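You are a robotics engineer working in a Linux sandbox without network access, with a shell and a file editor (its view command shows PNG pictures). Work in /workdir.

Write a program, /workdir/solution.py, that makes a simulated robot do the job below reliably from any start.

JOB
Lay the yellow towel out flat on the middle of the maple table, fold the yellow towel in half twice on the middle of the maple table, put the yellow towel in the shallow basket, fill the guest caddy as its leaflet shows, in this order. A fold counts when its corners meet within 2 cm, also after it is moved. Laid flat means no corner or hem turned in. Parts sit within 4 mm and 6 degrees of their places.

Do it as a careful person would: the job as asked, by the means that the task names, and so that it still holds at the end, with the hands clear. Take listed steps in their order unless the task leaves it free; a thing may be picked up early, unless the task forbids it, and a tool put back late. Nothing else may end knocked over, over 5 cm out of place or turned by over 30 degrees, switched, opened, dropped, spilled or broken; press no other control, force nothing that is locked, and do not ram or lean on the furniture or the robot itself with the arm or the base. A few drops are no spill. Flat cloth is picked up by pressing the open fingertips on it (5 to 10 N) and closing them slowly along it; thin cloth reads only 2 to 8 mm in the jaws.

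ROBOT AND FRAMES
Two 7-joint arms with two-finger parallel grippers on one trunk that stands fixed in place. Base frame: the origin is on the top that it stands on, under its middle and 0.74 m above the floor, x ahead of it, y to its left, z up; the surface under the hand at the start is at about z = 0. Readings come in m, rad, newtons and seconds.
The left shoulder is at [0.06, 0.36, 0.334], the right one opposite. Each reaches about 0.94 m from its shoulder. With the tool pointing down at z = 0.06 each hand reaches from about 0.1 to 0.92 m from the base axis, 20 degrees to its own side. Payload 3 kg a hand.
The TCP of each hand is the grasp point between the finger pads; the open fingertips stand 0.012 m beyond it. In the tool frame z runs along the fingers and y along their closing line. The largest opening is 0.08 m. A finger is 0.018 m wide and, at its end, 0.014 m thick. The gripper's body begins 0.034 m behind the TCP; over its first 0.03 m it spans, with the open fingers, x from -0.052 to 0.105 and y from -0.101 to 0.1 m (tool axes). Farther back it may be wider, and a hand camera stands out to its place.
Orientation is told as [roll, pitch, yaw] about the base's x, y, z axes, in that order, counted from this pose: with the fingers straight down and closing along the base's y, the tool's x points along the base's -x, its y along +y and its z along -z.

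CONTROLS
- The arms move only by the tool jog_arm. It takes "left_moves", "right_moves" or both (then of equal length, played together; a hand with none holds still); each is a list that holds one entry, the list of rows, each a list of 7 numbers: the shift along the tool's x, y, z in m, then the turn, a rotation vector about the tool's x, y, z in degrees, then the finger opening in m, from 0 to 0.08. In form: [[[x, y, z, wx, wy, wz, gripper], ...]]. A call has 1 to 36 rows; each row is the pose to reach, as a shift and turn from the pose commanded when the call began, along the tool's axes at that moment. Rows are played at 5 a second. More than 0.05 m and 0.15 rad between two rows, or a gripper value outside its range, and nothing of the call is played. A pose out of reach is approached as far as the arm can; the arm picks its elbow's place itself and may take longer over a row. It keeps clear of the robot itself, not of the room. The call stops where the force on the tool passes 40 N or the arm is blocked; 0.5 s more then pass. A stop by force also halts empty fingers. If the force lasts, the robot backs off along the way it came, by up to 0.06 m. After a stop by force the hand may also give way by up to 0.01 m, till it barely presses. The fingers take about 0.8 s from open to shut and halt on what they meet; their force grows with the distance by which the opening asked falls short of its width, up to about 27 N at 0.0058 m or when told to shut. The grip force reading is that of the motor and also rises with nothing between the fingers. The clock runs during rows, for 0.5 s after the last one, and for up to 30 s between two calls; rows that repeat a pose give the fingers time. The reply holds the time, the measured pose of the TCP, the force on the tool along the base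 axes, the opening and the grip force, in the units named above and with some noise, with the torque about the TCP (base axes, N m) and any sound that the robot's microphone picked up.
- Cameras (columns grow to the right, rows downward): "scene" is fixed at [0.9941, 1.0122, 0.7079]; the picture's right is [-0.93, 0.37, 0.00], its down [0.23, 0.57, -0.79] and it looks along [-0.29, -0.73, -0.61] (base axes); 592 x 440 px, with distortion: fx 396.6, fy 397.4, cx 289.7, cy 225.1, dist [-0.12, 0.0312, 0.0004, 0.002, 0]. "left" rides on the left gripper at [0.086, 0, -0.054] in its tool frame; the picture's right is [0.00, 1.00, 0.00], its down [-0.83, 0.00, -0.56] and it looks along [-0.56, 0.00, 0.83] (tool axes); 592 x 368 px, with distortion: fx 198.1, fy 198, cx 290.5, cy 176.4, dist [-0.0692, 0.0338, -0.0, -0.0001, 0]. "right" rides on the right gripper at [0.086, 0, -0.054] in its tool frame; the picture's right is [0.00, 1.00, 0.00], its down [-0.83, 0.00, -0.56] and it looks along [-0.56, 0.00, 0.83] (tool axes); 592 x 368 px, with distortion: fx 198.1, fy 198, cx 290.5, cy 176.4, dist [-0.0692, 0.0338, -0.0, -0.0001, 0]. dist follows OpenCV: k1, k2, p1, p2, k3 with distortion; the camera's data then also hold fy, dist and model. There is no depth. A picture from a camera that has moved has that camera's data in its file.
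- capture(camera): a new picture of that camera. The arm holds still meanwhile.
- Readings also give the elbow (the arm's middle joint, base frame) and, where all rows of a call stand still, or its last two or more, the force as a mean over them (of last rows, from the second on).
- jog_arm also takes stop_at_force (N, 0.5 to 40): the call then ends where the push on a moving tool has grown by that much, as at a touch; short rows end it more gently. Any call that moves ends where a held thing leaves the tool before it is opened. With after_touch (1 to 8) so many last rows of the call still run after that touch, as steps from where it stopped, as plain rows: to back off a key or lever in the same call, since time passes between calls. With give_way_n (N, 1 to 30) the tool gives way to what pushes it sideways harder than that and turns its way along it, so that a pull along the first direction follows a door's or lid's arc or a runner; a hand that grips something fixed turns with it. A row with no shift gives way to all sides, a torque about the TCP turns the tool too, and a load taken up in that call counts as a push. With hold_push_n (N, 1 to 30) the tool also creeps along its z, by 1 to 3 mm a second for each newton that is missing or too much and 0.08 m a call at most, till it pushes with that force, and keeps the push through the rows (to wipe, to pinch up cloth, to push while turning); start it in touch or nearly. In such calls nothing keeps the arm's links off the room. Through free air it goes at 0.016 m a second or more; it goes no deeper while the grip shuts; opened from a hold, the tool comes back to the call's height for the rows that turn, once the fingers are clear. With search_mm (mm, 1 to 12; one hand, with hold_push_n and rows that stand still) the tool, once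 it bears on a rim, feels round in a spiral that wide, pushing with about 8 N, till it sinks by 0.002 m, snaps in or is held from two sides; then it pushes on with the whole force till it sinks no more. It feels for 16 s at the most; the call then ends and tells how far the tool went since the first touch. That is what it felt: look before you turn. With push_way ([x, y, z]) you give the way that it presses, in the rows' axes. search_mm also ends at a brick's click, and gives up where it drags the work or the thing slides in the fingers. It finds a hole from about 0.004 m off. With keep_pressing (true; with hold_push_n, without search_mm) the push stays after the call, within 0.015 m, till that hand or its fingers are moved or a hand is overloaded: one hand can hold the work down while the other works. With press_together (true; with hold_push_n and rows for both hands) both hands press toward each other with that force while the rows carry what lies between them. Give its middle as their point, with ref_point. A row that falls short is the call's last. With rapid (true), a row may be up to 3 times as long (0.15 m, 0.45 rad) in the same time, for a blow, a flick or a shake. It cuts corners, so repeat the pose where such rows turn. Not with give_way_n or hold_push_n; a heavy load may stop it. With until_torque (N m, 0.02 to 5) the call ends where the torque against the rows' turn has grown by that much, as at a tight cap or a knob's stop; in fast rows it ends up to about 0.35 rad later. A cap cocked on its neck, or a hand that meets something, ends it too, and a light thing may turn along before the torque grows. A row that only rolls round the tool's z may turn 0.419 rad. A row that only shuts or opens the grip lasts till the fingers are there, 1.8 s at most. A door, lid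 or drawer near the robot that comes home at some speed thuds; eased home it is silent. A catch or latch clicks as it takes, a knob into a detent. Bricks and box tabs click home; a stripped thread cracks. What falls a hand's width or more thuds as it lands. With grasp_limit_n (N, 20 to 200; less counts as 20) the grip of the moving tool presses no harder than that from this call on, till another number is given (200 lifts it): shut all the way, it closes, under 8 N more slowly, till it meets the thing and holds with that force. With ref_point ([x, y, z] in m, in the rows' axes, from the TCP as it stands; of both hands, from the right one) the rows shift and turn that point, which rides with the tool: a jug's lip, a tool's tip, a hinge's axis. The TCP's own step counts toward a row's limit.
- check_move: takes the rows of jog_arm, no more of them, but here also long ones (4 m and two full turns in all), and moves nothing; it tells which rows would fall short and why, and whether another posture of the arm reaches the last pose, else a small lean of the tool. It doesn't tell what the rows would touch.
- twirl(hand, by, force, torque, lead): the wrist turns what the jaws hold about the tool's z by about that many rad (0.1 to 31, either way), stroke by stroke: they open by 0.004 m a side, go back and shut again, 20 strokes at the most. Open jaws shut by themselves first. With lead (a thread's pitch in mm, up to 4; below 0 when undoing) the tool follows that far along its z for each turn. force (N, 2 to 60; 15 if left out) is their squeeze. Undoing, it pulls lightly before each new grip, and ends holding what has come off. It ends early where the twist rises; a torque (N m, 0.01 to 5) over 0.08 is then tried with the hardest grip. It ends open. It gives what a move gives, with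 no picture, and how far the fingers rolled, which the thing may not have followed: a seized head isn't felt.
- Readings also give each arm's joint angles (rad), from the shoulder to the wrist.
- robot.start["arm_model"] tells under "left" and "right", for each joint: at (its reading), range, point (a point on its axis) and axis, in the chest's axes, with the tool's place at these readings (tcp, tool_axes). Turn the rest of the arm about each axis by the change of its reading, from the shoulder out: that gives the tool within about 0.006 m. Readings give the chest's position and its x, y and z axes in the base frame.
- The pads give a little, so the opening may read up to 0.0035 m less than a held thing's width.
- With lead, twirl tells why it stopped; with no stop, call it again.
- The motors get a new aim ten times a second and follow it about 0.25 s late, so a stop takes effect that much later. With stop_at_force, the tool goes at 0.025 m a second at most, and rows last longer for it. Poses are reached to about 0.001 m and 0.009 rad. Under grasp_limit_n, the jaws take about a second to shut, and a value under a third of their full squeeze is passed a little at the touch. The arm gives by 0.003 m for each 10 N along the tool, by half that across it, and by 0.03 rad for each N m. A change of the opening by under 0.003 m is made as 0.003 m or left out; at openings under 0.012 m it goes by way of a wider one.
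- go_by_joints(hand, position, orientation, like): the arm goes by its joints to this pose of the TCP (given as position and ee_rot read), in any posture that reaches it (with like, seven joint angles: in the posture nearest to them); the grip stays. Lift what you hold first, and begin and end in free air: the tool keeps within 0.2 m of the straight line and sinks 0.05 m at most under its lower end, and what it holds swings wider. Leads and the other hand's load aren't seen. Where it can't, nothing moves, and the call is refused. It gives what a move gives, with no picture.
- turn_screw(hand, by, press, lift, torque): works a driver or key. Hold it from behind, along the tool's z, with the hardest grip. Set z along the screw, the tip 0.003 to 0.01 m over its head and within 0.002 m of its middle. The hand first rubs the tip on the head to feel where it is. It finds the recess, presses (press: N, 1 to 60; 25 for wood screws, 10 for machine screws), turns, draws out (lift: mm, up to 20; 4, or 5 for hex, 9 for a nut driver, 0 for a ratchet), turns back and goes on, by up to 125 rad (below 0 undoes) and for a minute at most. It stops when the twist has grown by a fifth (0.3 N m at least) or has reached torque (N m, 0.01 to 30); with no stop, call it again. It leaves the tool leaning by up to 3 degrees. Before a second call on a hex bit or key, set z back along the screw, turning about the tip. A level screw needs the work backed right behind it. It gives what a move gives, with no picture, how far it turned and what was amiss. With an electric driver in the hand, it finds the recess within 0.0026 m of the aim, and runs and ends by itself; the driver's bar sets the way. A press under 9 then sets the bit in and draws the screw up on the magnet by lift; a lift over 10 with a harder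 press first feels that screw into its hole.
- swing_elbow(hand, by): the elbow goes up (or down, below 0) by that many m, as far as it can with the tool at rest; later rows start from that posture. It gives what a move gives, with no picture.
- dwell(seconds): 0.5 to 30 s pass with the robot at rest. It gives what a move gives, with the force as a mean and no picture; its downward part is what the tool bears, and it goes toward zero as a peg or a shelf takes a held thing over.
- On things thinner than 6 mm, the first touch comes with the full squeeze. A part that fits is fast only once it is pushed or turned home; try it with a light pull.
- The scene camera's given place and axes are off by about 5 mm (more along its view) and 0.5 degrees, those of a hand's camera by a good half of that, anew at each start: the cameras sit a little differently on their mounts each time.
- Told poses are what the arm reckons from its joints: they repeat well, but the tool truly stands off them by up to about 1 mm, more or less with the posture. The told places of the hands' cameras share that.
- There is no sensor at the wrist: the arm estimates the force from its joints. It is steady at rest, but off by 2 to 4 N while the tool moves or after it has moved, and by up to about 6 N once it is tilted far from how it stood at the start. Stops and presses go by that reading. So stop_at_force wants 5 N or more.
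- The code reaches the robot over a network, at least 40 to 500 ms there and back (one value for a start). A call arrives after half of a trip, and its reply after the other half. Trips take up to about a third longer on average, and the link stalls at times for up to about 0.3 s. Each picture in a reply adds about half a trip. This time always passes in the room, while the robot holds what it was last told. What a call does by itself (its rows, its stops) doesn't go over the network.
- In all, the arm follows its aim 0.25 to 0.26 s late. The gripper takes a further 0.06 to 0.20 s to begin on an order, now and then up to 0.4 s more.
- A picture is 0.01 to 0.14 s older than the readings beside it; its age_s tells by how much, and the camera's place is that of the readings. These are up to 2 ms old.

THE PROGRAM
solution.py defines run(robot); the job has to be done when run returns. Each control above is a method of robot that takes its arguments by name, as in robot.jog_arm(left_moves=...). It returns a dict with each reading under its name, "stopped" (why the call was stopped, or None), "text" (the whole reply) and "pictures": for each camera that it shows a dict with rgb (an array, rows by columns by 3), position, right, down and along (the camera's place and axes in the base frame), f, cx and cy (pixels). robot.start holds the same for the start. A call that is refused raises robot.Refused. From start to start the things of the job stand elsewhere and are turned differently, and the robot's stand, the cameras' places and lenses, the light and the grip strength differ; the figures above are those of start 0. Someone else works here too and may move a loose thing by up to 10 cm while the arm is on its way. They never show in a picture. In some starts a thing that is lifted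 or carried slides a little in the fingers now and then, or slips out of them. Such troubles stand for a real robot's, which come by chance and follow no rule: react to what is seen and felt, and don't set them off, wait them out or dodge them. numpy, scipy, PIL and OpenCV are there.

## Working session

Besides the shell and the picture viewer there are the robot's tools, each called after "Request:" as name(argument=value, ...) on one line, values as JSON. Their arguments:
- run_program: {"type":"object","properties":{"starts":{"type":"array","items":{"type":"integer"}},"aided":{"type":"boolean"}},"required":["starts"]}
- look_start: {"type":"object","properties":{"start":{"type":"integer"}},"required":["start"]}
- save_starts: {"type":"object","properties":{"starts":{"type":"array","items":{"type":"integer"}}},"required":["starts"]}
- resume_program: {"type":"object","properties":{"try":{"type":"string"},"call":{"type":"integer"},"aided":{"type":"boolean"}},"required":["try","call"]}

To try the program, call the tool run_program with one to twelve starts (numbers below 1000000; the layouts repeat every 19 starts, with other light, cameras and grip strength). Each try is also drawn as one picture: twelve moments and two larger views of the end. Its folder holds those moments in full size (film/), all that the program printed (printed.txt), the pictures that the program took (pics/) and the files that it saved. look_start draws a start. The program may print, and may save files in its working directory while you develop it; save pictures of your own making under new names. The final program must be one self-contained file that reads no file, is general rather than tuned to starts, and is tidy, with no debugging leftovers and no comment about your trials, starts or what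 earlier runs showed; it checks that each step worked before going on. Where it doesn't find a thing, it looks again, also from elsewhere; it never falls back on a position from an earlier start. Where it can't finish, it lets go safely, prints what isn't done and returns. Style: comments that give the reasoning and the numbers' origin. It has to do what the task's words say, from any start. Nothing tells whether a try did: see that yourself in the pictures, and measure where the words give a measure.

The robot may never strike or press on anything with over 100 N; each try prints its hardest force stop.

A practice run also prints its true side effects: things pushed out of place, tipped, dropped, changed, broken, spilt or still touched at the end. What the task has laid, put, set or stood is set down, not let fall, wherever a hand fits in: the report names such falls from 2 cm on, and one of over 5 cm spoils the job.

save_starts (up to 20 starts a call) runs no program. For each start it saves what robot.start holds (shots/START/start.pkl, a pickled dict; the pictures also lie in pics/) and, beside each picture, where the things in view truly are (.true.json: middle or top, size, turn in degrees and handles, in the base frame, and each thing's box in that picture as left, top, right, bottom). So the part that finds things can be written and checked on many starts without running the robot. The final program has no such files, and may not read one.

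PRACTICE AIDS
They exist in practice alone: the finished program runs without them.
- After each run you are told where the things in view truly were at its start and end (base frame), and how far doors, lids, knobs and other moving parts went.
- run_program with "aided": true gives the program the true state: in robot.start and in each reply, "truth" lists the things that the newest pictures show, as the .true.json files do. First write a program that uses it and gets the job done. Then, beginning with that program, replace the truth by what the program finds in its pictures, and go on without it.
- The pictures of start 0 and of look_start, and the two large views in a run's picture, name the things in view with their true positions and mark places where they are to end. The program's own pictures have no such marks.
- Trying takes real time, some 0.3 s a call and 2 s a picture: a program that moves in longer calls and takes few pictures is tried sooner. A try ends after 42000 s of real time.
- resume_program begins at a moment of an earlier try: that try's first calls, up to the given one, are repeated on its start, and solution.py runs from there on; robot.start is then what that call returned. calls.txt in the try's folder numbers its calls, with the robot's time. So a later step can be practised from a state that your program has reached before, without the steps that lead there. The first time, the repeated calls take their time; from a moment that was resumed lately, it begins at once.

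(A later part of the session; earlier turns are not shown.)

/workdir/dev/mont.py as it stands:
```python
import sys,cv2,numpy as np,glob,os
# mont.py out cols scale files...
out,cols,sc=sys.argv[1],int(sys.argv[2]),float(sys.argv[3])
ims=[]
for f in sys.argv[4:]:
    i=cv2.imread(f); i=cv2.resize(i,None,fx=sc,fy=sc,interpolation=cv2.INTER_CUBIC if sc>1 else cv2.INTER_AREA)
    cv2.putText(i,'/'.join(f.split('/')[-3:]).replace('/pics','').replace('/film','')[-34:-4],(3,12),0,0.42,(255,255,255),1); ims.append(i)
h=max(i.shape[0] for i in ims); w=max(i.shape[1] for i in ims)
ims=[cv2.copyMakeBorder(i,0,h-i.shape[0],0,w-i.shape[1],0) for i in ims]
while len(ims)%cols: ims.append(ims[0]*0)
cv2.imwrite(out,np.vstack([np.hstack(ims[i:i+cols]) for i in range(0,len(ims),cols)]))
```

Request:
resume_program(try="015_start11", call=108, aided=true)

```text
start 11: the program ran to its end; ended at 234 s after 20 calls; force stops 0; side effects: none; picture: runs/019_start11/film.png
truly, at the start (base frame, m): yellow towel middle [0.537, 0.279, 0.022], its own corners [[0.521, 0.218, 0.003], [0.447, 0.337, 0.004], [0.51, 0.342, 0.041], [0.593, 0.185, 0.003]], 29% lying open; middle of the maple table top [0.46, 0.28, 0.0], turned 90.0 degrees; towel basket top [0.489, 0.637, 0.008], turned 93.0 degrees; bamboo guest caddy middle [0.644, -0.125, 0.008], turned 87.0 degrees; mini shampoo middle [0.403, -0.013, 0.043], turned 95.0 degrees; mini lotion middle [0.418, -0.168, 0.043], turned 95.0 degrees; mini body wash middle [0.408, -0.062, 0.043], turned 95.0 degrees; votive candle middle [0.413, -0.115, 0.025], turned 95.0 degrees; round guest dish middle [0.474, -0.02, 0.015], turned 95.0 degrees; guest cup middle [0.486, -0.149, 0.039], turned 95.0 degrees; round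 guest soap middle [0.482, -0.086, 0.015], turned 95.0 degrees; gray toiletry tray middle [0.447, -0.087, 0.007], turned 95.0 degrees; shallow basket middle [0.489, 0.637, 0.023], turned 93.0 degrees
truly, at the end (base frame, m): yellow towel middle [0.515, 0.655, 0.022], its own corners [[0.554, 0.552, 0.016], [0.563, 0.545, 0.021], [0.578, 0.548, 0.028], [0.559, 0.554, 0.011]], 25% lying open; middle of the maple table top [0.46, 0.28, 0.0], turned 90.0 degrees; towel basket top [0.489, 0.637, 0.008], turned 93.0 degrees; bamboo guest caddy middle [0.644, -0.125, 0.008], turned 87.0 degrees; mini shampoo middle [0.403, -0.013, 0.043], turned 95.0 degrees; mini lotion middle [0.418, -0.168, 0.043], turned 95.0 degrees; mini body wash middle [0.408, -0.062, 0.043], turned 95.0 degrees; votive candle middle [0.413, -0.115, 0.025], turned 95.0 degrees; round guest dish middle [0.474, -0.02, 0.015], turned 95.0 degrees; guest cup middle [0.486, -0.149, 0.039], turned 95.0 degrees; round guest soap middle [0.482, -0.086, 0.015], turned 95.0 degrees; shallow basket middle [0.489, 0.637, 0.023], turned 93.0 degrees; red t-shirt middle [0.347, -0.361, 0.036], its own corners (two of the hem, then the upper outer ends) [[0.426, -0.357, 0.005], [0.354, -0.365, 0.005], [0.298, -0.263, 0.005], [0.402, -0.438, 0.005]], the middle of its top edge [0.263, -0.338, 0.009], 20% lying open; small wash tub middle [0.35, -0.352, 0.023], turned 90.0 degrees; gray toiletry tray middle [0.447, -0.087, 0.007], turned 95.0 degrees; small towel tub middle [0.321, 0.912, 0.023], turned 83.0 degrees
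 t=216/8 [[544,228,3],[555,218,5],[579,225,10],[546,246,3]] 0.28 w 0.0795 0.0799
0.43719240774179224
stopped stopped in row 9 (left hand): the held thing left the tool; the commanded pose is now the measured one
  closed 5.3s [0.023  9.1    0.0096]
pinch t=224/77 [[545,247,3],[556,237,5],[578,245,10],[547,265,3]] 0.24 w 0.0096 0.0799
rim t=227/112 [[544,431,3],[555,427,8],[577,436,13],[546,449,3]] 0.21 w 0.0096 0.0799
rim2 t=229/130 [[552,533,44],[560,527,58],[576,530,65],[557,536,34]] 0.2 w 0.0096 0.0799
in t=231/158 [[554,553,16],[563,546,21],[577,549,28],[559,555,11]] 0.24 w 0.0096 0.0799
end t=233/179 [[554,552,16],[563,545,21],[578,548,28],[559,554,11]] 0.25 w 0.0799 0.0799
```

```bash
cd /workdir; python3 dev/mont.py v/a.png 3 1.0 $(ls runs/019_start11/pics/*.png | tail -12 | grep -v scene); tail -18 runs/019_start11/calls.txt | tr '\n' ';'
```

```text
111 216.0 s capture;112 218.4 s jog_arm;113 218.5 s capture;114 222.1 s jog_arm;115 223.7 s jog_arm;116 223.8 s capture;117 224.1 s capture;118 227.0 s jog_arm;119 227.1 s capture;120 227.3 s capture;121 228.8 s jog_arm;122 229.0 s capture;123 230.7 s jog_arm;124 230.8 s capture;125 231.0 s capture;126 233.2 s jog_arm;127 233.3 s capture;128 233.5 s capture;
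```

View /workdir/v/a.png

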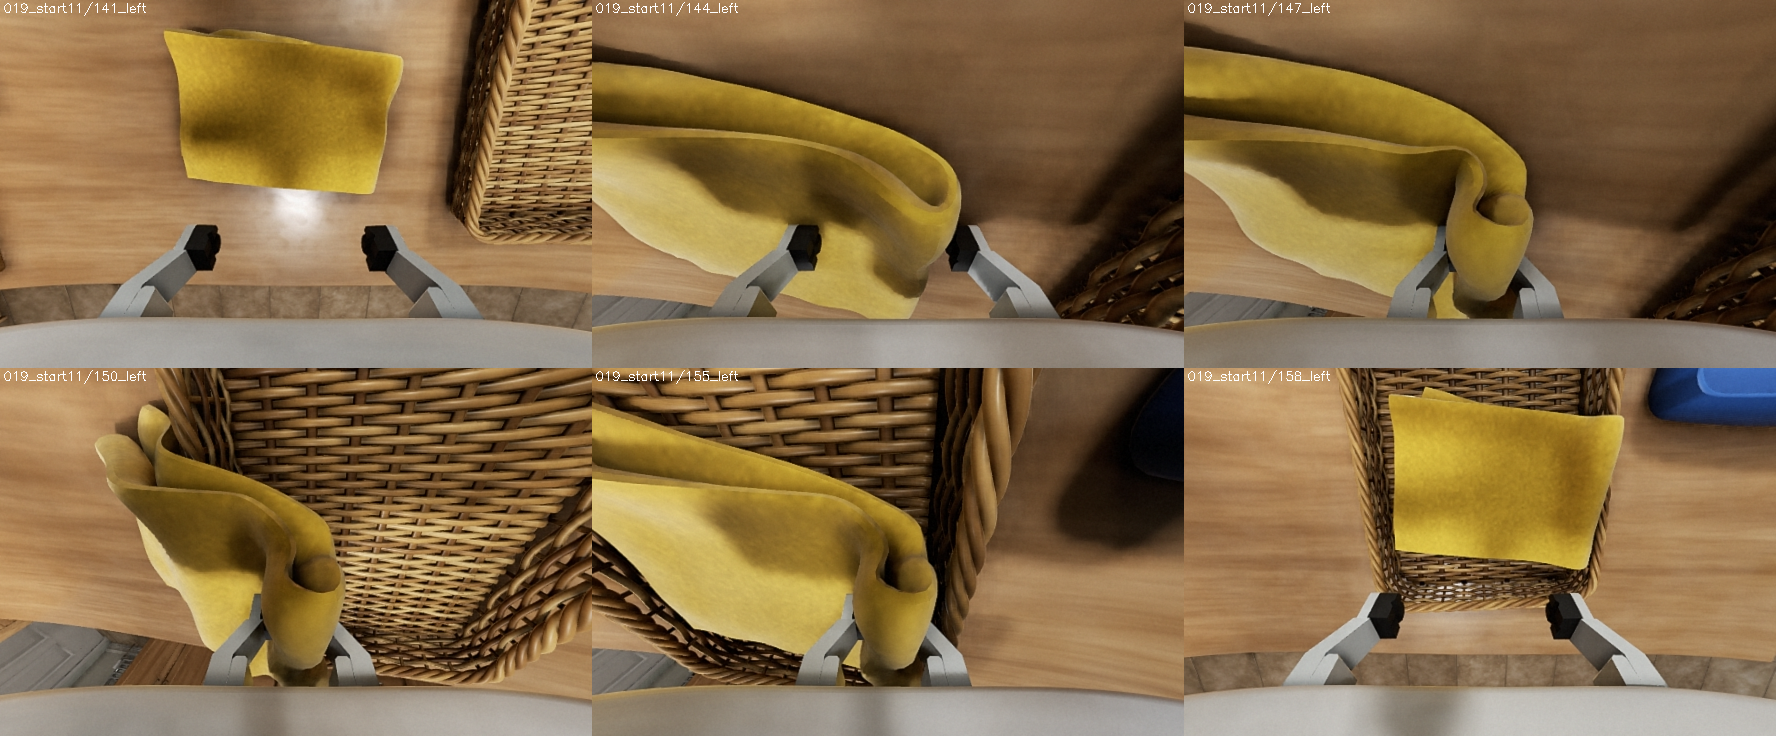

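```bash
cd /workdir; ls; ls dev runs; cat dev/base0.py dev/vis0.py
```

```text
dev
pics
runs
shots
solution.py
start0
v
dev:
base0.py
cl0.py
col.py
e1.py
e10.py
e11.py
e12.py
e13.py
e14.py
e2.py
e3.py
e4.py
e5.py
e6.py
e7.py
e8.py
e9.py
layouts.py
mont.py
ortho.py
util.py
vis0.py

runs:
002_start3
003_start3
005_start11
005_start18
006_start11
007_start11
008_start11
009_start11
009_start12
009_start18
009_start2
009_start3
009_start4
010_start11
011_start11
012_start11
013_start11
014_start11
015_start11
016_start11
017_start11
018_start11
019_start11
import time, json, pickle
import numpy as np, cv2
from scipy.spatial.transform import Rotation as Rot, Slerp
np.set_printoptions(precision=4, suppress=True, linewidth=160)
DOWN = np.diag([-1.0, 1.0, -1.0])
def rpy(r=0,p=0,y=0):
    return Rot.from_euler('xyz',[r,p,y],degrees=True).as_matrix()@DOWN
class Bot:
    def __init__(s, robot):
        s.r=robot; s.last=robot.start; s.grip={h:robot.start[h+'_grip_width'] for h in('left','right')}
        for h in s.grip:
            if s.grip[h]<0.015: s.grip[h]=0.0
        s.truth=robot.start.get('truth')
    def note(s,rep):
        if 'left_position' in rep: s.last=rep
        if rep.get('truth'): s.truth=rep['truth']
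        return rep
    def pos(s,h): return np.array(s.last[h+'_position'])
    def rot(s,h): return Rot.from_euler('xyz',s.last[h+'_ee_rot']).as_matrix()@DOWN
    def force(s,h): return np.array(s.last[h+'_contact_force'])
    def width(s,h): return s.last[h+'_grip_width']
    def rows(s,h,poses):
        p0,R0=s.pos(h),s.rot(h)
        return [[*map(float,R0.T@(p-p0)),*map(float,np.degrees(Rot.from_matrix(R0.T@R).as_rotvec())),float(g)] for p,R,g in poses]
    def play(s,paths,**kw):
        n=len(next(iter(paths.values())))
        for i in range(0,n,36):
            rep=s.note(s.r.jog_arm(**{h+'_moves':[s.rows(h,p[i:i+36])] for h,p in paths.items()},**kw))
            for h,p in paths.items(): s.grip[h]=p[i:i+36][-1][2]
            if rep['stopped']: print('stopped',rep['stopped']); break
        return rep
    def move(s,way,step=0.04,turn=0.12,hold=0,**kw):
        """way: {hand:[(p,R,g),...]} None keeps"""
        cur={h:(s.pos(h),s.rot(h),s.grip[h]) for h in way}; paths={h:[] for h in way}
        for k in range(len(next(iter(way.values())))):
            tg={}; n=1
            for h in way:
                w=list(way[h][k])+[None]*3
                tg[h]=tuple(cur[h][i] if w[i] is None else (np.array(w[i],float) if i<2 else w[i]) for i in range(3))
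                n=max(n,int(np.ceil(np.linalg.norm(tg[h][0]-cur[h][0])/step)),int(np.ceil(Rot.from_matrix(cur[h][1].T@tg[h][1]).magnitude()/turn)))
            for h in way:
                rv=Rot.from_matrix(cur[h][1].T@tg[h][1]).as_rotvec()
                for i in range(1,n+1):
                    t=i/n
                    paths[h].append((cur[h][0]+t*(tg[h][0]-cur[h][0]),cur[h][1]@Rot.from_rotvec(rv*t).as_matrix(),cur[h][2]+t*(tg[h][2]-cur[h][2])))
                cur[h]=tg[h]
        for h in way: paths[h]+=[paths[h][-1]]*hold
        return s.play(paths,**kw)
    def go(s,h,p=None,R=None,g=None,**kw): return s.move({h:[(p,R,g)]},**kw)
    def cap(s,c):
        rep=s.note(s.r.capture(camera=c)); return rep['pictures'][c]
    def thing(s,name):
        t=s.truth
        if isinstance(t,dict): t=t['things']
        for x in t:
            if x['name']==name: return x
def project(pic,P):
    d=np.asarray(P,float)-np.asarray(pic['position'])
    z=d@np.asarray(pic['along']); zz=np.maximum(z,1e-3)
    x=d@np.asarray(pic['right'])/zz; y=d@np.asarray(pic['down'])/zz
    k1,k2,p1,p2,k3=pic['dist']; r2=np.minimum(x*x+y*y,6.0)
    k=1+r2*(k1+r2*(k2+r2*k3))
    u=pic['f']*(x*k+2*p1*x*y+p2*(r2+2*x*x))+pic['cx']; v=pic['fy']*(y*k+p1*(r2+2*y*y)+2*p2*x*y)+pic['cy']
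    return np.where((z>1e-3)[...,None],np.stack([u,v],-1),-1e4)
def rays(pic,uv):
    K=np.array([[pic['f'],0,pic['cx']],[0,pic['fy'],pic['cy']],[0,0,1]])
    n=cv2.undistortPointsIter(np.asarray(uv,float).reshape(-1,1,2),K,np.array(pic['dist'],float),None,None,(3,40,1e-8)).reshape(-1,2)
    return n[:,:1]*np.asarray(pic['right'])+n[:,1:]*np.asarray(pic['down'])+np.asarray(pic['along'])
def on_plane(pic,uv,z=0.0):
    d=rays(pic,uv); o=np.asarray(pic['position'])
    return o+d*((z-o[2])/d[:,2:])
```

```bash
cd /workdir; cat dev/cl0.py
```

```text
SH={'left':np.array([0.06,0.36,0.334]),'right':np.array([0.06,-0.36,0.334])}
def leaned(h,p,R,limit=0.695):
    p=np.array(p,float); d=p-SH[h]; d[2]=0; d/=np.linalg.norm(d); ax=np.cross(d,[0,0,1])
    for th in range(0,80,2):
        Q=Rot.from_rotvec(ax*np.radians(th)).as_matrix()@R
        z=Q[:,2]; w=p-0.207*z; v=w-SH[h]; u=v-z*(v@z); u/=np.linalg.norm(u)
        if np.linalg.norm(v-0.088*u)<limit: break
    return Q
def W(h,p,yaw=0,g=None): return (np.array(p,float),leaned(h,p,rpy(0,0,yaw)),g)
def tw(b,tag=''):
    t=b.thing('yellow towel')
    print(tag,'t=%.1f'%b.last['time'],'wall %.0f'%(time.time()-T0),t and (t['own_corners'],t['lies_open'],t['top_z']),'w',b.width('left'),b.width('right'),'F',b.force('left'),b.force('right'),flush=True)
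def yellow(rgb):
    l=np.log(cv2.GaussianBlur(rgb.astype(np.float32),(0,0),0.8)+8)
    return 2*l[...,1]-l[...,0]-l[...,2]
def towel_map(pic,z=0.004,res=0.002):
    X,Y=np.meshgrid(np.arange(0.2,0.8,res),np.arange(-0.5,0.8,res),indexing='ij')
    uv=project(pic,np.stack([X,Y,X*0+z],-1)).astype(np.float32)
    m=(cv2.remap(yellow(pic['rgb']),uv[...,0],uv[...,1],cv2.INTER_LINEAR)>0.42).astype(np.uint8)
    m=cv2.morphologyEx(m,cv2.MORPH_OPEN,np.ones((2,2)))
    n,lab,st,_=cv2.connectedComponentsWithStats(m)
    m=lab==1+np.argmax(st[1:,4])
    return np.c_[X[m],Y[m]]
def view_pose(h,xy,height,yaw=0,tilt=20):
    R=Rot.from_euler('z',yaw,degrees=True).as_matrix()@rpy(0,tilt,0)
    return (np.array([xy[0],xy[1],height])-R@np.array([0.086,0,-0.054]),R,0.08)
def pinch(b,spots,opening=0.04,push=7,z0=0.03):
    """spots: {hand:(xy,yaw)}"""
    b.move({h:[W(h,[*xy,0.09],yaw,opening),W(h,[*xy,z0],yaw,opening)] for h,(xy,yaw) in spots.items()})
    b.move({h:[(np.r_[xy,0.019],None,None)] for h,(xy,yaw) in spots.items()},step=0.006)
    print('  before press',[ (b.pos(h),b.force(h)) for h in spots])
    paths={h:[(b.pos(h),b.rot(h),opening)]*5 for h in spots}
    rep=b.play(paths,hold_push_n=push)
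    print('  pressed',[ (b.pos(h),b.force(h)) for h in spots],rep['text'][:200].split('time')[0])
    n=8
    paths={h:[(b.pos(h),b.rot(h),opening*(1-(i+1)/n)) for i in range(n)]+[(b.pos(h),b.rot(h),0)]*2 for h in spots}
    b.play(paths,hold_push_n=push)
    print('  closed',[ (b.pos(h),b.force(h),b.width(h)) for h in spots])
def tip_of(pts,d):
    s=pts@d; tip=pts[s>s.max()-0.003].mean(0)
    for _ in range(2):
        near=pts[np.linalg.norm(pts-tip,axis=1)<0.05]; inward=near.mean(0)-tip; inward/=np.linalg.norm(inward)
        s=near@-inward; tip=near[s>s.max()-0.002].mean(0)
    return tip,inward
def yaw_across(inward,near=0):
    a=np.degrees(np.arctan2(inward[1],inward[0]))
    return (a-near+90)%180-90+near
def ang(v): return np.degrees(np.arctan2(v[1],v[0]))
def unit(v): return np.asarray(v,float)/np.linalg.norm(v)
def yaw_of(R): return ang(np.array([R[1,1],-R[0,1]]))
def near_yaw(a,near,period=180): return (a-near+period/2)%period-period/2+near
def pinch2(b,spots,push=6,zc=0.017):
    """spots: {hand:(xy,yaw,opening)}"""
    b.move({h:[W(h,[*xy,0.08],yaw,o),W(h,[*xy,zc+0.012],yaw,o),W(h,[*xy,zc],yaw,o)] for h,(xy,yaw,o) in spots.items()},turn=0.14)
    n=5
    paths={h:[(b.pos(h),b.rot(h),o)]*3+[(b.pos(h),b.rot(h),o*(1-(i+1)/n)) for i in range(n)] for h,(xy,yaw,o) in spots.items()}
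    t=b.last['time']; f=[(b.pos(h),b.force(h)) for h in spots]
    b.play(paths,hold_push_n=push)
    print('  closed %.1fs'%(b.last['time']-t),f,[ (b.pos(h),b.force(h),b.width(h)) for h in spots])
def both(b,pts,yaws,**kw):
    return b.move({h:[W(h,p[i],yaws[i]) for p in pts] for i,h in enumerate(('left','right'))},turn=0.14,**kw)
def corners(b): return np.array(b.thing('yellow towel')['own_corners'])
def inward_at(pts,c,r=0.04):
    near=pts[np.linalg.norm(pts-c[:2],axis=1)<r]; return unit(near.mean(0)-c[:2]),len(near)*4e-6/(np.pi*r*r)
def taut(b,x,yc,z,yaws,d0,d1):
    both(b,[([x,yc+d0/2,z],[x,yc-d0/2,z])],yaws)
    t=b.last['time']
    rep=both(b,[([x,yc+d1/2,z],[x,yc-d1/2,z])],yaws,step=0.01,stop_at_force=5)
    d=np.linalg.norm(b.pos('left')-b.pos('right'))
    print('taut',d,'%.1fs'%(b.last['time']-t),b.force('left'),b.force('right'),b.width('left'),b.width('right'))
    return d
def lay(b,yc,d,xe,sgn,yaws,L=0.26,drag=0.06,ze=0.025):
    P=lambda x,z:([x,yc+d/2,z],[x,yc-d/2,z])
    x0=xe-sgn*(L+drag)
    both(b,[P(x0,L+0.04),P(x0+sgn*0.03,L),P(xe-sgn*0.03,ze+0.015),P(xe,ze)],yaws,step=0.03,hold=0)
def release(b,hands,g=0.04,d=(0,0,0.08)):
    b.move({h:[(None,None,g),(None,None,g),(b.pos(h)+np.array(d),None,g)] for h in hands},step=0.025)
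def top_look(b,xc,yc,tag):
    b.move({'left':[view_pose('left',[xc,yc+0.1],0.36)],'right':[view_pose('right',[xc,yc-0.14],0.36)]},turn=0.14,step=0.045)
    p=b.cap('left'); b.cap('right'); tw(b,tag); return p
def try_pinch(b,h,tip,inw,yaw,variants):
    for inset,o,push in variants:
        pinch2(b,{h:(tip[:2]+inset*inw,yaw,o)},push=push); b.cap(h); tw(b,'pinch %s'%((inset,o,push),))
        if b.width(h)>0.0012: return True
        b.go(h,b.pos(h)+[0,0,0.04])
    return False
from scipy import ndimage
def towel_mask(rgb):
    y=yellow(rgb); base=np.median(y[:220][(y[:220]>-0.15)&(y[:220]<0.35)])
    lab,n=ndimage.label(y>base+0.33)
    if n==0: return None
    cnt=np.bincount(lab[y>base+0.5],minlength=n+1); cnt[0]=0
    if cnt.max()<40: return None
    return ndimage.binary_fill_holes(lab==cnt.argmax())
def outline(pic,z=0.005,step=0.002):
    m=towel_mask(pic['rgb'])
    big=cv2.resize(cv2.GaussianBlur(m.astype(np.float32),(0,0),0.7),None,fx=3,fy=3,interpolation=cv2.INTER_LINEAR)>0.5
    c=max(cv2.findContours(big.astype(np.uint8),cv2.RETR_EXTERNAL,cv2.CHAIN_APPROX_NONE)[0],key=len)[:,0]
    d=rays(pic,(c-1)/3.0); d[:,2]=np.minimum(d[:,2],-0.15); o=np.asarray(pic['position'])
    P=(o+d*((z-o[2])/d[:,2:]))[:,:2]
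    P=ndimage.gaussian_filter1d(P,2,axis=0,mode='wrap')
    if cv2.contourArea(P.astype(np.float32),True)<0: P=P[::-1]
    P=np.r_[P,P[:1]]; s=np.r_[0,np.cumsum(np.linalg.norm(np.diff(P,axis=0),axis=1))]
    t=np.arange(0,s[-1],step)
    return np.c_[np.interp(t,s,P[:,0]),np.interp(t,s,P[:,1])]
def tips(P):
    """convex points of the outline: (xy, inward, angle, crookedness)"""
    def opening(k):
        a=np.roll(P,k,0)-P; c=np.roll(P,-k,0)-P
        return np.degrees(np.arctan2(c[:,0]*a[:,1]-c[:,1]*a[:,0],(a*c).sum(1)))%360
    o=(opening(6)+opening(12))/2; out=[]
    for i in np.nonzero((o==ndimage.minimum_filter1d(o,15,mode='wrap'))&(o<140))[0]:
        side=[P[(i+s*np.arange(3,21))%len(P)] for s in(-1,1)]
        d=[unit(q[-4:].mean(0)-q[:4].mean(0)) for q in side]
        crook=max(np.abs((q-q.mean(0))@[-e[1],e[0]]).max() for q,e in zip(side,d))
        out.append((P[i],unit(d[0]+d[1]),np.degrees(np.arccos(d[0]@d[1])),crook))
    return out
def trailing(P,d):
    i=np.argmax(P@d); T=[t for t in tips(P) if t[0]@d>P[i]@d-0.012]
    if T: t=min(T,key=lambda t:abs(t[2]-85)); return t[0],t[1]
    return P[i],unit(P[(i+15)%len(P)]+P[i-15]-2*P[i])
def hang_length(b,h='left'):
    pic=b.cap('right'); m=towel_mask(pic['rgb']); p=b.pos(h)
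    v,u=np.nonzero(m); d=rays(pic,np.c_[u,v]); o=np.asarray(pic['position'])
    n=unit(np.r_[(p-o)[:2],0]); Q=o+d*(((p-o)@n)/(d@n))[:,None]
    return p[2]-np.percentile(Q[:,2],0.1)
def side_view(xc,y):
    R=Rot.from_euler('x',50,degrees=True).as_matrix()@rpy(0,25,0)
    return (np.array([xc,y,0.27])-R@np.array([0.086,0,-0.054]),R,0.08)
def trail(b,xc,yc,yaw):
    y0=yc-0.13
    b.move({'left':[W('left',b.pos('left')+[0,0,0.12],yaw),W('left',[xc,y0,0.51],yaw)],'right':[(None,),side_view(xc,y0-0.33)]},step=0.045,turn=0.14,hold=2)
    L=hang_length(b); tw(b,'hang L=%.3f'%L)
    ye=min(yc+0.22,y0+0.07+L-0.06); ze=max(0.06,L-(ye-y0-0.07))
    b.move({'left':[W('left',[xc,y0,L+0.01],yaw),W('left',[xc,y0+0.04,L-0.015],yaw),W('left',[xc,ye,ze],yaw)],'right':[(None,),(None,),view_pose('right',[xc,yc-0.10],0.28)]},step=0.035,turn=0.14)
    P=outline(b.cap('right')); tip,inw=trailing(P,np.array([0,-1.0])); tw(b,'trail tip %s %s'%(tip,inw))
    return L,tip,inw
def pinch2(b,spots,push=9,zc=0.017):
    rep=b.move({h:[W(h,[*xy,0.08],yaw,o),W(h,[*xy,zc+0.012],yaw,o),W(h,[*xy,zc],yaw,o)] for h,(xy,yaw,o) in spots.items()},turn=0.14)
    if rep['stopped'] or any(np.linalg.norm(b.pos(h)[:2]-spots[h][0])>0.01 for h in spots): raise SystemError('blocked')
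    n=int(max(s[2] for s in spots.values())/0.005)
    paths={h:[(b.pos(h),b.rot(h),o)]*3+[(b.pos(h),b.rot(h),o*(1-(i+1)/n)) for i in range(n)] for h,(xy,yaw,o) in spots.items()}
    t=b.last['time']; f=[(b.pos(h)[2],b.force(h)[2]) for h in spots]
    b.play(paths,hold_push_n=push)
    print('  closed %.1fs'%(b.last['time']-t),np.array(f).ravel(),np.array([(b.pos(h)[2],b.force(h)[2],b.width(h)) for h in spots]).ravel())
def side_view(xc,y):
    R=Rot.from_euler('x',55,degrees=True).as_matrix()@rpy(0,25,0)
    return (np.array([xc,y,0.24])-R@np.array([0.086,0,-0.054]),R,0.08)
def trail(b,xc,yc,yaw):
    y0=yc-0.16
    b.move({'left':[W('left',b.pos('left')+[0,0,0.12],yaw),W('left',[xc-0.03,y0,0.57],yaw)],'right':[(None,),side_view(xc,y0-0.36)]},step=0.048,turn=0.14,hold=1)
    L=hang_length(b); tw(b,'hang L=%.3f'%L)
    b.move({'left':[W('left',[xc-0.03,y0,L+0.035],yaw),W('left',[xc,y0+0.28,L-0.10],yaw),W('left',[xc,y0+0.40,max(0.08,L-0.22)],yaw)],'right':[(None,),(None,),view_pose('right',[xc,yc-0.12],0.28)]},step=0.04,turn=0.14)
    P=outline(b.cap('right')); tip,inw=trailing(P,np.array([0,-1.0])); tw(b,'trail tip %s %s'%(tip,inw))
    return L,tip,inw
def tw(b,tag=''):
    t=b.thing('yellow towel')
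    print(tag,'t=%.0f/%.0f'%(b.last['time'],time.time()-T0),t and str((np.array(t['own_corners'])*1000).round().astype(int).tolist()).replace(' ',''),t and t['lies_open'],'w',b.width('left'),b.width('right'),flush=True)
def tips(P):
    """convex points of the outline: (xy, inward, angle, crookedness, sides)"""
    def opening(k):
        a=np.roll(P,k,0)-P; c=np.roll(P,-k,0)-P
        return np.degrees(np.arctan2(c[:,0]*a[:,1]-c[:,1]*a[:,0],(a*c).sum(1)))%360
    o=(opening(6)+opening(12))/2; out=[]
    for i in np.nonzero((o==ndimage.minimum_filter1d(o,15,mode='wrap'))&(o<140))[0]:
        side=[P[(i+s*np.arange(3,21))%len(P)] for s in(-1,1)]
        d=[unit(q[-4:].mean(0)-q[:4].mean(0)) for q in side]
        crook=max(np.abs((q-q.mean(0))@[-e[1],e[0]]).max() for q,e in zip(side,d))
        out.append((P[i],unit(d[0]+d[1]),np.degrees(np.arccos(d[0]@d[1])),crook,d))
    return out
def pinch3(b,spots,push=8,zc=0.018,rate=0.005):
    """spots: {hand:(xy,yaw,opening)}"""
    rep=b.move({h:[W(h,[*xy,0.06],yaw,o),W(h,[*xy,zc+0.010],yaw,o),W(h,[*xy,zc],yaw,o)] for h,(xy,yaw,o) in spots.items()},turn=0.14)
    if rep['stopped'] or any(np.linalg.norm(b.pos(h)[:2]-spots[h][0])>0.01 for h in spots): raise SystemError('blocked')
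    n=int(max(s[2] for s in spots.values())/rate)
    paths={h:[(b.pos(h),b.rot(h),o)]*3+[(b.pos(h),b.rot(h),o*(1-(i+1)/n)) for i in range(n)] for h,(xy,yaw,o) in spots.items()}
    t=b.last['time']; f=[(b.pos(h)[2],b.force(h)[2]) for h in spots]
    b.play(paths,hold_push_n=push)
    print('  closed %.1fs'%(b.last['time']-t),np.array(f).ravel(),np.array([(b.pos(h)[2],b.force(h)[2],b.width(h)) for h in spots]).ravel())
def unpinch(b,hands,g=0.05,up=0.07):
    b.move({h:[(None,None,g),(b.pos(h)+[0,0,up],None,g)] for h in hands},step=0.035)
_tw=tw
def tw(b,tag=''):
    b.cap('scene'); _tw(b,tag)
def run(robot):
    global T0; T0=time.time()
    try: run2(robot)
    except SystemError as e: print(e)
def RX(a): return Rot.from_euler('x',a,degrees=True).as_matrix()
def RY(a): return Rot.from_euler('y',a,degrees=True).as_matrix()
def RZ(a): return Rot.from_euler('z',a,degrees=True).as_matrix()
def squeeze(b,hands,o,push=9,rate=0.007,way=None):
    kw=dict(hold_push_n=push)
    if way is not None: kw['push_way']=[float(v) for v in way]
    t=b.last['time']; first=3
    for k in range(5):
        n=max(1,int(o/rate))
        rep=b.play({h:[(b.pos(h),b.rot(h),o)]*first+[(b.pos(h),b.rot(h),o*(1-(i+1)/n)) for i in range(n)] for h in hands},**kw)
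        if not rep['stopped']: break
        o=max(b.width(h) for h in hands); first=0
    print('  closed %.1fs'%(b.last['time']-t),np.array([(b.pos(h)[2],b.force(h)[2],b.width(h)) for h in hands]).ravel())
```

```bash
cd /workdir; for f in e5 e7 e8 e9 e10 e14; do echo "#### $f"; cat dev/$f.py; done
```

```text
#### e5
def run(robot):
    global T0; T0=time.time()
    try: run2(robot)
    except SystemError as e: print(e)
def run2(robot):
    b=Bot(robot); V=[(0.028,0.045,9),(0.035,0.055,10)]
    yc=b.thing('middle of the maple table')['top'][1]-0.015; xc=0.56
    b.move({'left':[view_pose('left',[0.53,yc],0.27)],'right':[W('right',[0.5,yc-0.38,0.3],0,0.08)]},step=0.045,turn=0.14)
    P=outline(b.cap('left'),0.015); T=tips(P)
    tip,inw,_,_=min(T,key=lambda t:abs(t[2]-85)+4000*t[3])
    y0=near_yaw(ang(inw),0)
    if not try_pinch(b,'left',tip,inw,y0,[(0.018,0.055,7),(0.03,0.06,8)]): return
    L,tip,inw=trail(b,xc,yc,np.clip(y0,-60,60))
    b.move({'left':[([xc,yc+0.17,0.08],None,None),(None,None,0.05),(None,None,0.05),([xc,yc+0.12,0.17],None,0.05)],'right':[W('right',[0.5,yc-0.42,0.3]),(None,),(None,),(None,)]},step=0.045,turn=0.14)
    y0=near_yaw(ang(inw),30)
    if not try_pinch(b,'left',tip,inw,y0,V): return
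    offL=y0-ang(inw)
    L,tip,inw=trail(b,xc,yc,np.clip(y0,-60,60))
    if L<0.40: return
    y1=near_yaw(ang(inw),-30)
    if not try_pinch(b,'right',tip,inw,y1,V): return
    yaws=(near_yaw(-90+offL,-30),near_yaw(90+y1-ang(inw),30))
    b.move({'left':[(b.pos('left')+[0,0,0.05],None,None)],'right':[(b.pos('right')+[0,0,0.12],None,None)]})
    d=taut(b,0.45,yc,0.30,yaws,0.39,0.47)-0.03; b.cap('scene'); tw(b,'W')
    P2=lambda x,z:([x,yc+d/2,z],[x,yc-d/2,z])
    both(b,[P2(0.42,0.26),P2(0.52,0.18),P2(0.63,0.09),P2(0.67,0.05)],yaws,step=0.035)
    release(b,('right',))
    b.move({'right':[view_pose('right',[0.56,yc-0.08],0.30)]},turn=0.14)
    P=outline(b.cap('right')); tw(b,'W seen'); T=tips(P)
    c=corners(b); A=int(np.argmin(np.linalg.norm(c-b.pos('left'),axis=1))); D={0:1,1:0,2:3,3:2}[A]
    tip,inw,_,_=min(T,key=lambda t:np.linalg.norm(t[0]-c[D,:2])); print('D',c[D],tip)
    if np.linalg.norm(tip-c[D,:2])>0.03 or np.linalg.norm(tip-b.pos('left')[:2])<0.25: return
    y1=near_yaw(ang(inw),0); offR=y1-ang(inw)
    if not try_pinch(b,'right',tip,inw,y1,V): return
    yaws=(near_yaw(-135+offL,0),near_yaw(135+offR,0))
    b.move({'left':[(b.pos('left')+[0,0,0.1],None,None)],'right':[(b.pos('right')+[0,0,0.1],None,None)]})
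    d=taut(b,0.45,yc,0.33,yaws,0.31,0.39); b.cap('scene'); tw(b,'taut')
    lay(b,yc,d-0.012,0.69,1,yaws); tw(b,'lay'); release(b,('left','right'),d=(0.03,0,0.08))
    top_look(b,0.57,yc,'flat?')
#### e7
def run(robot):
    global T0; T0=time.time()
    try: run2(robot)
    except SystemError as e: print(e)
def shake(b,d,n=2):
    paths={h:[] for h in('left','right')}
    for h in paths:
        p,R=b.pos(h),b.rot(h)
        for k in range(n): paths[h]+=[(p+d,R,0),(p+d,R,0),(p,R,0),(p,R,0)]
    b.play(paths,rapid=True)
def run2(robot):
    b=Bot(robot); yc=0.265
    if b.last['time']>90:
        b.move({'left':[(b.pos('left')+[0.06,-0.01,0.05],None,None)],'right':[(b.pos('right')+[0.06,0.01,0.05],None,None)]})
        shake(b,np.array([0,0,0.12])); b.cap('scene'); tw(b,'shake z')
        shake(b,np.array([0.12,0,0])); b.cap('scene'); tw(b,'shake x')
        d=0.378; yaws=(-45,90)
    else:
        release(b,('left',))
        b.move({'left':[view_pose('left',[0.54,yc+0.05],0.30)]},turn=0.14)
        P=outline(b.cap('left')); tw(b,'W seen'); T=tips(P)
        c=corners(b); D=3
        tip,inw,_,_,sd=min(T,key=lambda t:np.linalg.norm(t[0]-c[D,:2])); print('D',c[D],tip,sd)
        sd.sort(key=lambda d:-d@(b.pos('right')[:2]-tip)); ul,us=sd
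        y1=near_yaw(ang(us),-45); print(y1)
        pinch3(b,{'left':(tip+0.030*ul+0.016*us,y1,0.046)}); b.cap('left'); tw(b,'pinch')
        yaws=(0,45)
        b.move({'left':[(b.pos('left')+[0,0,0.1],None,None)],'right':[(b.pos('right')+[0,0,0.1],None,None)]}); b.cap('left'); tw(b,'lift')
        d=taut(b,0.45,yc,0.33,yaws,0.31,0.39); b.cap('scene'); b.cap('right'); b.cap('left'); tw(b,'taut')
    lay(b,yc,d-0.012,0.67,1,yaws); b.cap('right'); b.cap('left');tw(b,'lay'); release(b,('left','right'),g=0.05,d=(0.0,0,0.08))
    top_look(b,0.57,yc,'flat?')
#### e8
def run(robot):
    global T0; T0=time.time()
    try: run2(robot)
    except SystemError as e: print(e)
def unpinch(b,hands,g=0.05,up=0.07):
    b.move({h:[(None,None,g),(b.pos(h)+[0,0,up],None,g)] for h in hands},step=0.035)
def run2(robot):
    b=Bot(robot); yc=0.265
    c=corners(b)[:,:2]; L,R=c[0],c[1]; ul=unit(L-R); us=np.array([ul[1],-ul[0]])
    yaw=near_yaw(ang(us),0)
    pinch3(b,{'left':(L-0.030*ul+0.015*us,yaw,0.046),'right':(R+0.030*ul+0.015*us,yaw,0.046)},rate=0.009); b.cap('left'); b.cap('right'); tw(b,'pinch')
    b.move({h:[(b.pos(h)+[0.02,0,0.08],None,None)] for h in('left','right')})
    P=lambda x,z,d=0.335:([x,yc+d/2,z],[x,yc-d/2,z])
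    both(b,[P(0.60,0.24),P(0.72,0.33),P(0.75,0.31)],(0,0),hold=3); b.cap('scene'); tw(b,'hang')
    both(b,[P(0.72,0.27),P(0.48,0.045),P(0.45,0.022)],(0,0),step=0.03); b.cap('left'); b.cap('right'); tw(b,'lay')
    unpinch(b,('left','right')); top_look(b,0.54,yc,'flat?')
    c=corners(b)[:,:2]; L=(c[0]+c[3])/2; R=(c[1]+c[2])/2; ul=unit(L-R)
    pinch3(b,{'left':(L-0.018*ul,near_yaw(ang(ul),90),0.05),'right':(R+0.018*ul,near_yaw(ang(ul),-90),0.05)},rate=0.009); b.cap('left'); b.cap('right'); tw(b,'pinch mid')
    b.move({h:[(b.pos(h)+[0,0,0.17],None,None)] for h in('left','right')},hold=2); b.cap('scene');  b.cap('left'); tw(b,'hang mid')
    d=np.linalg.norm(b.pos('left')-b.pos('right'))
    both(b,[P(0.44,0.17,d),P(0.47,0.135,d),P(0.61,0.04,d),P(0.63,0.026,d)],(90,-90),step=0.025); b.cap('left'); b.cap('right'); tw(b,'lay mid')
    unpinch(b,('left','right')); top_look(b,0.54,yc,'fold1?')
#### e9
def run(robot):
    global T0; T0=time.time()
    try: run2(robot)
    except SystemError as e: print(e)
def unpinch(b,hands,g=0.05,up=0.07):
    b.move({h:[(None,None,g),(b.pos(h)+[0,0,up],None,g)] for h in hands},step=0.035)
def run2(robot):
    b=Bot(robot); yc=0.265
    d=np.linalg.norm(b.pos('left')-b.pos('right')); print(b.pos('left'),b.pos('right'),b.force('left'),b.force('right'))
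    P=lambda x,z:([x,yc+d/2,z],[x,yc-d/2,z])
    L=0.139
    for name,prof,step in (('A',[(0,L+0.006),(0.08,L-0.006),(0.13,L-0.026),(0.22,0.04),(0.24,0.026)],0.025),
                      ('B',[(0,L+0.003),(0.05,L-0.012),(0.10,L-0.03),(0.22,0.04),(0.24,0.026)],0.045),
                      ('C',[(0,L+0.006),(0.08,L-0.006),(0.13,L-0.026),(0.22,0.04),(0.24,0.026)],0.025)):
        s,x0=(1,0.40) if name=='A' else (-1,0.70)
        both(b,[P(b.pos('left')[0],0.16),P(x0,0.16)],(90,-90),hold=2); tw(b,'hang')
        both(b,[P(x0+s*h,z) for h,z in prof[:3]],(90,-90),step=step); tw(b,'touch')
        both(b,[P(x0+s*h,z) for h,z in prof[3:]],(90,-90),step=step); tw(b,'lay '+name)
    unpinch(b,('left','right')); top_look(b,0.54,yc,'fold1?')
    c=corners(b)[:,:2]; m=np.array(b.thing('yellow towel')['middle'])[:2]; print(m)
    b.move({'right':[W('right',[0.5,-0.15,0.3])]})
    pinch3(b,{'left':(m,0,0.056)},rate=0.009,zc=0.024); b.cap('left'); tw(b,'pinch mid2')
    b.go('left',b.pos('left')+[0,0,0.22],hold=2); b.cap('scene'); b.cap('right'); tw(b,'hang mid2')
#### e10
def run(robot):
    global T0; T0=time.time()
    try: run2(robot)
    except SystemError as e: print(e)
def unpinch(b,hands,g=0.05,up=0.07):
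    b.move({h:[(None,None,g),(b.pos(h)+[0,0,up],None,g)] for h in hands},step=0.035)
_tw=tw
def tw(b,tag=''):
    b.cap('scene'); _tw(b,tag)
def run2(robot):
    b=Bot(robot); yc=0.265
    tw(b); c=corners(b)[:,:2]; m=c.mean(0)-[0.068,0]; print(m)
    b.move({'right':[side_view(0.5,-0.1)],'left':[W('left',[*m,0.12],0,0.056)]},turn=0.14)
    pinch3(b,{'left':(m,0,0.056)},rate=0.009,zc=0.024); b.cap('left'); tw(b,'pinch mid2')
    b.go('left',b.pos('left')+[0,0,0.22],hold=2);  b.cap('right'); b.cap('left'); tw(b,'hang mid2')
    L=0.212; y0=0.10
    b.move({'right':[W('right',[0.5,-0.25,0.3])],'left':[([m[0],y0,0.24],None,None)]},hold=2)
    b.move({'left':[([m[0],y0+h,z],None,None) for h,z in [(0,L+0.006),(0.10,L-0.008),(0.16,L-0.035),(0.30,0.05),(0.32,0.034)]]},step=0.03); b.cap('left'); tw(b,'lay2')
    unpinch(b,('left',)); top_look(b,0.54,yc,'fold2?')
#### e14
def run2(robot):
    b=Bot(robot)
    b.move({'left':[view_pose('left',[0.52,0.34],0.22)],'right':[W('right',[0.5,-0.25,0.3])]},turn=0.14); P=outline(b.cap('left'),0.02); tw(b)
    yc=P[np.abs(P[:,0]-0.51)<0.02,1].max(); x=0.51; print(yc)
    R=RX(-8)@rpy(0,0,0); y=yc-0.026
    b.move({'left':[([x,y,0.07],R,0.07),([x,y,0.035],R,0.07),([x,y,0.026],R,0.07)]},turn=0.14); b.cap('left')
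    squeeze(b,('left',),0.07); b.cap('left'); tw(b,'pinch')
    b.move({'left':[([x,y+0.04,0.085],None,None),([x,0.58,0.085],None,None)]},step=0.02); b.cap('left'); tw(b,'rim')
    b.move({'left':[([x,0.66,0.085],None,None)]},step=0.02); tw(b,'rim2')
    b.move({'left':[([x,0.71,0.06],None,None),([x,0.715,0.04],None,None)]},step=0.02); b.cap('left'); tw(b,'in')
    b.move({'left':[([x,0.70,0.04],None,0.045),([x,0.70,0.11],None,0.045),view_pose('left',[0.52,0.63],0.22)]},turn=0.14); b.cap('left'); tw(b,'end')
```

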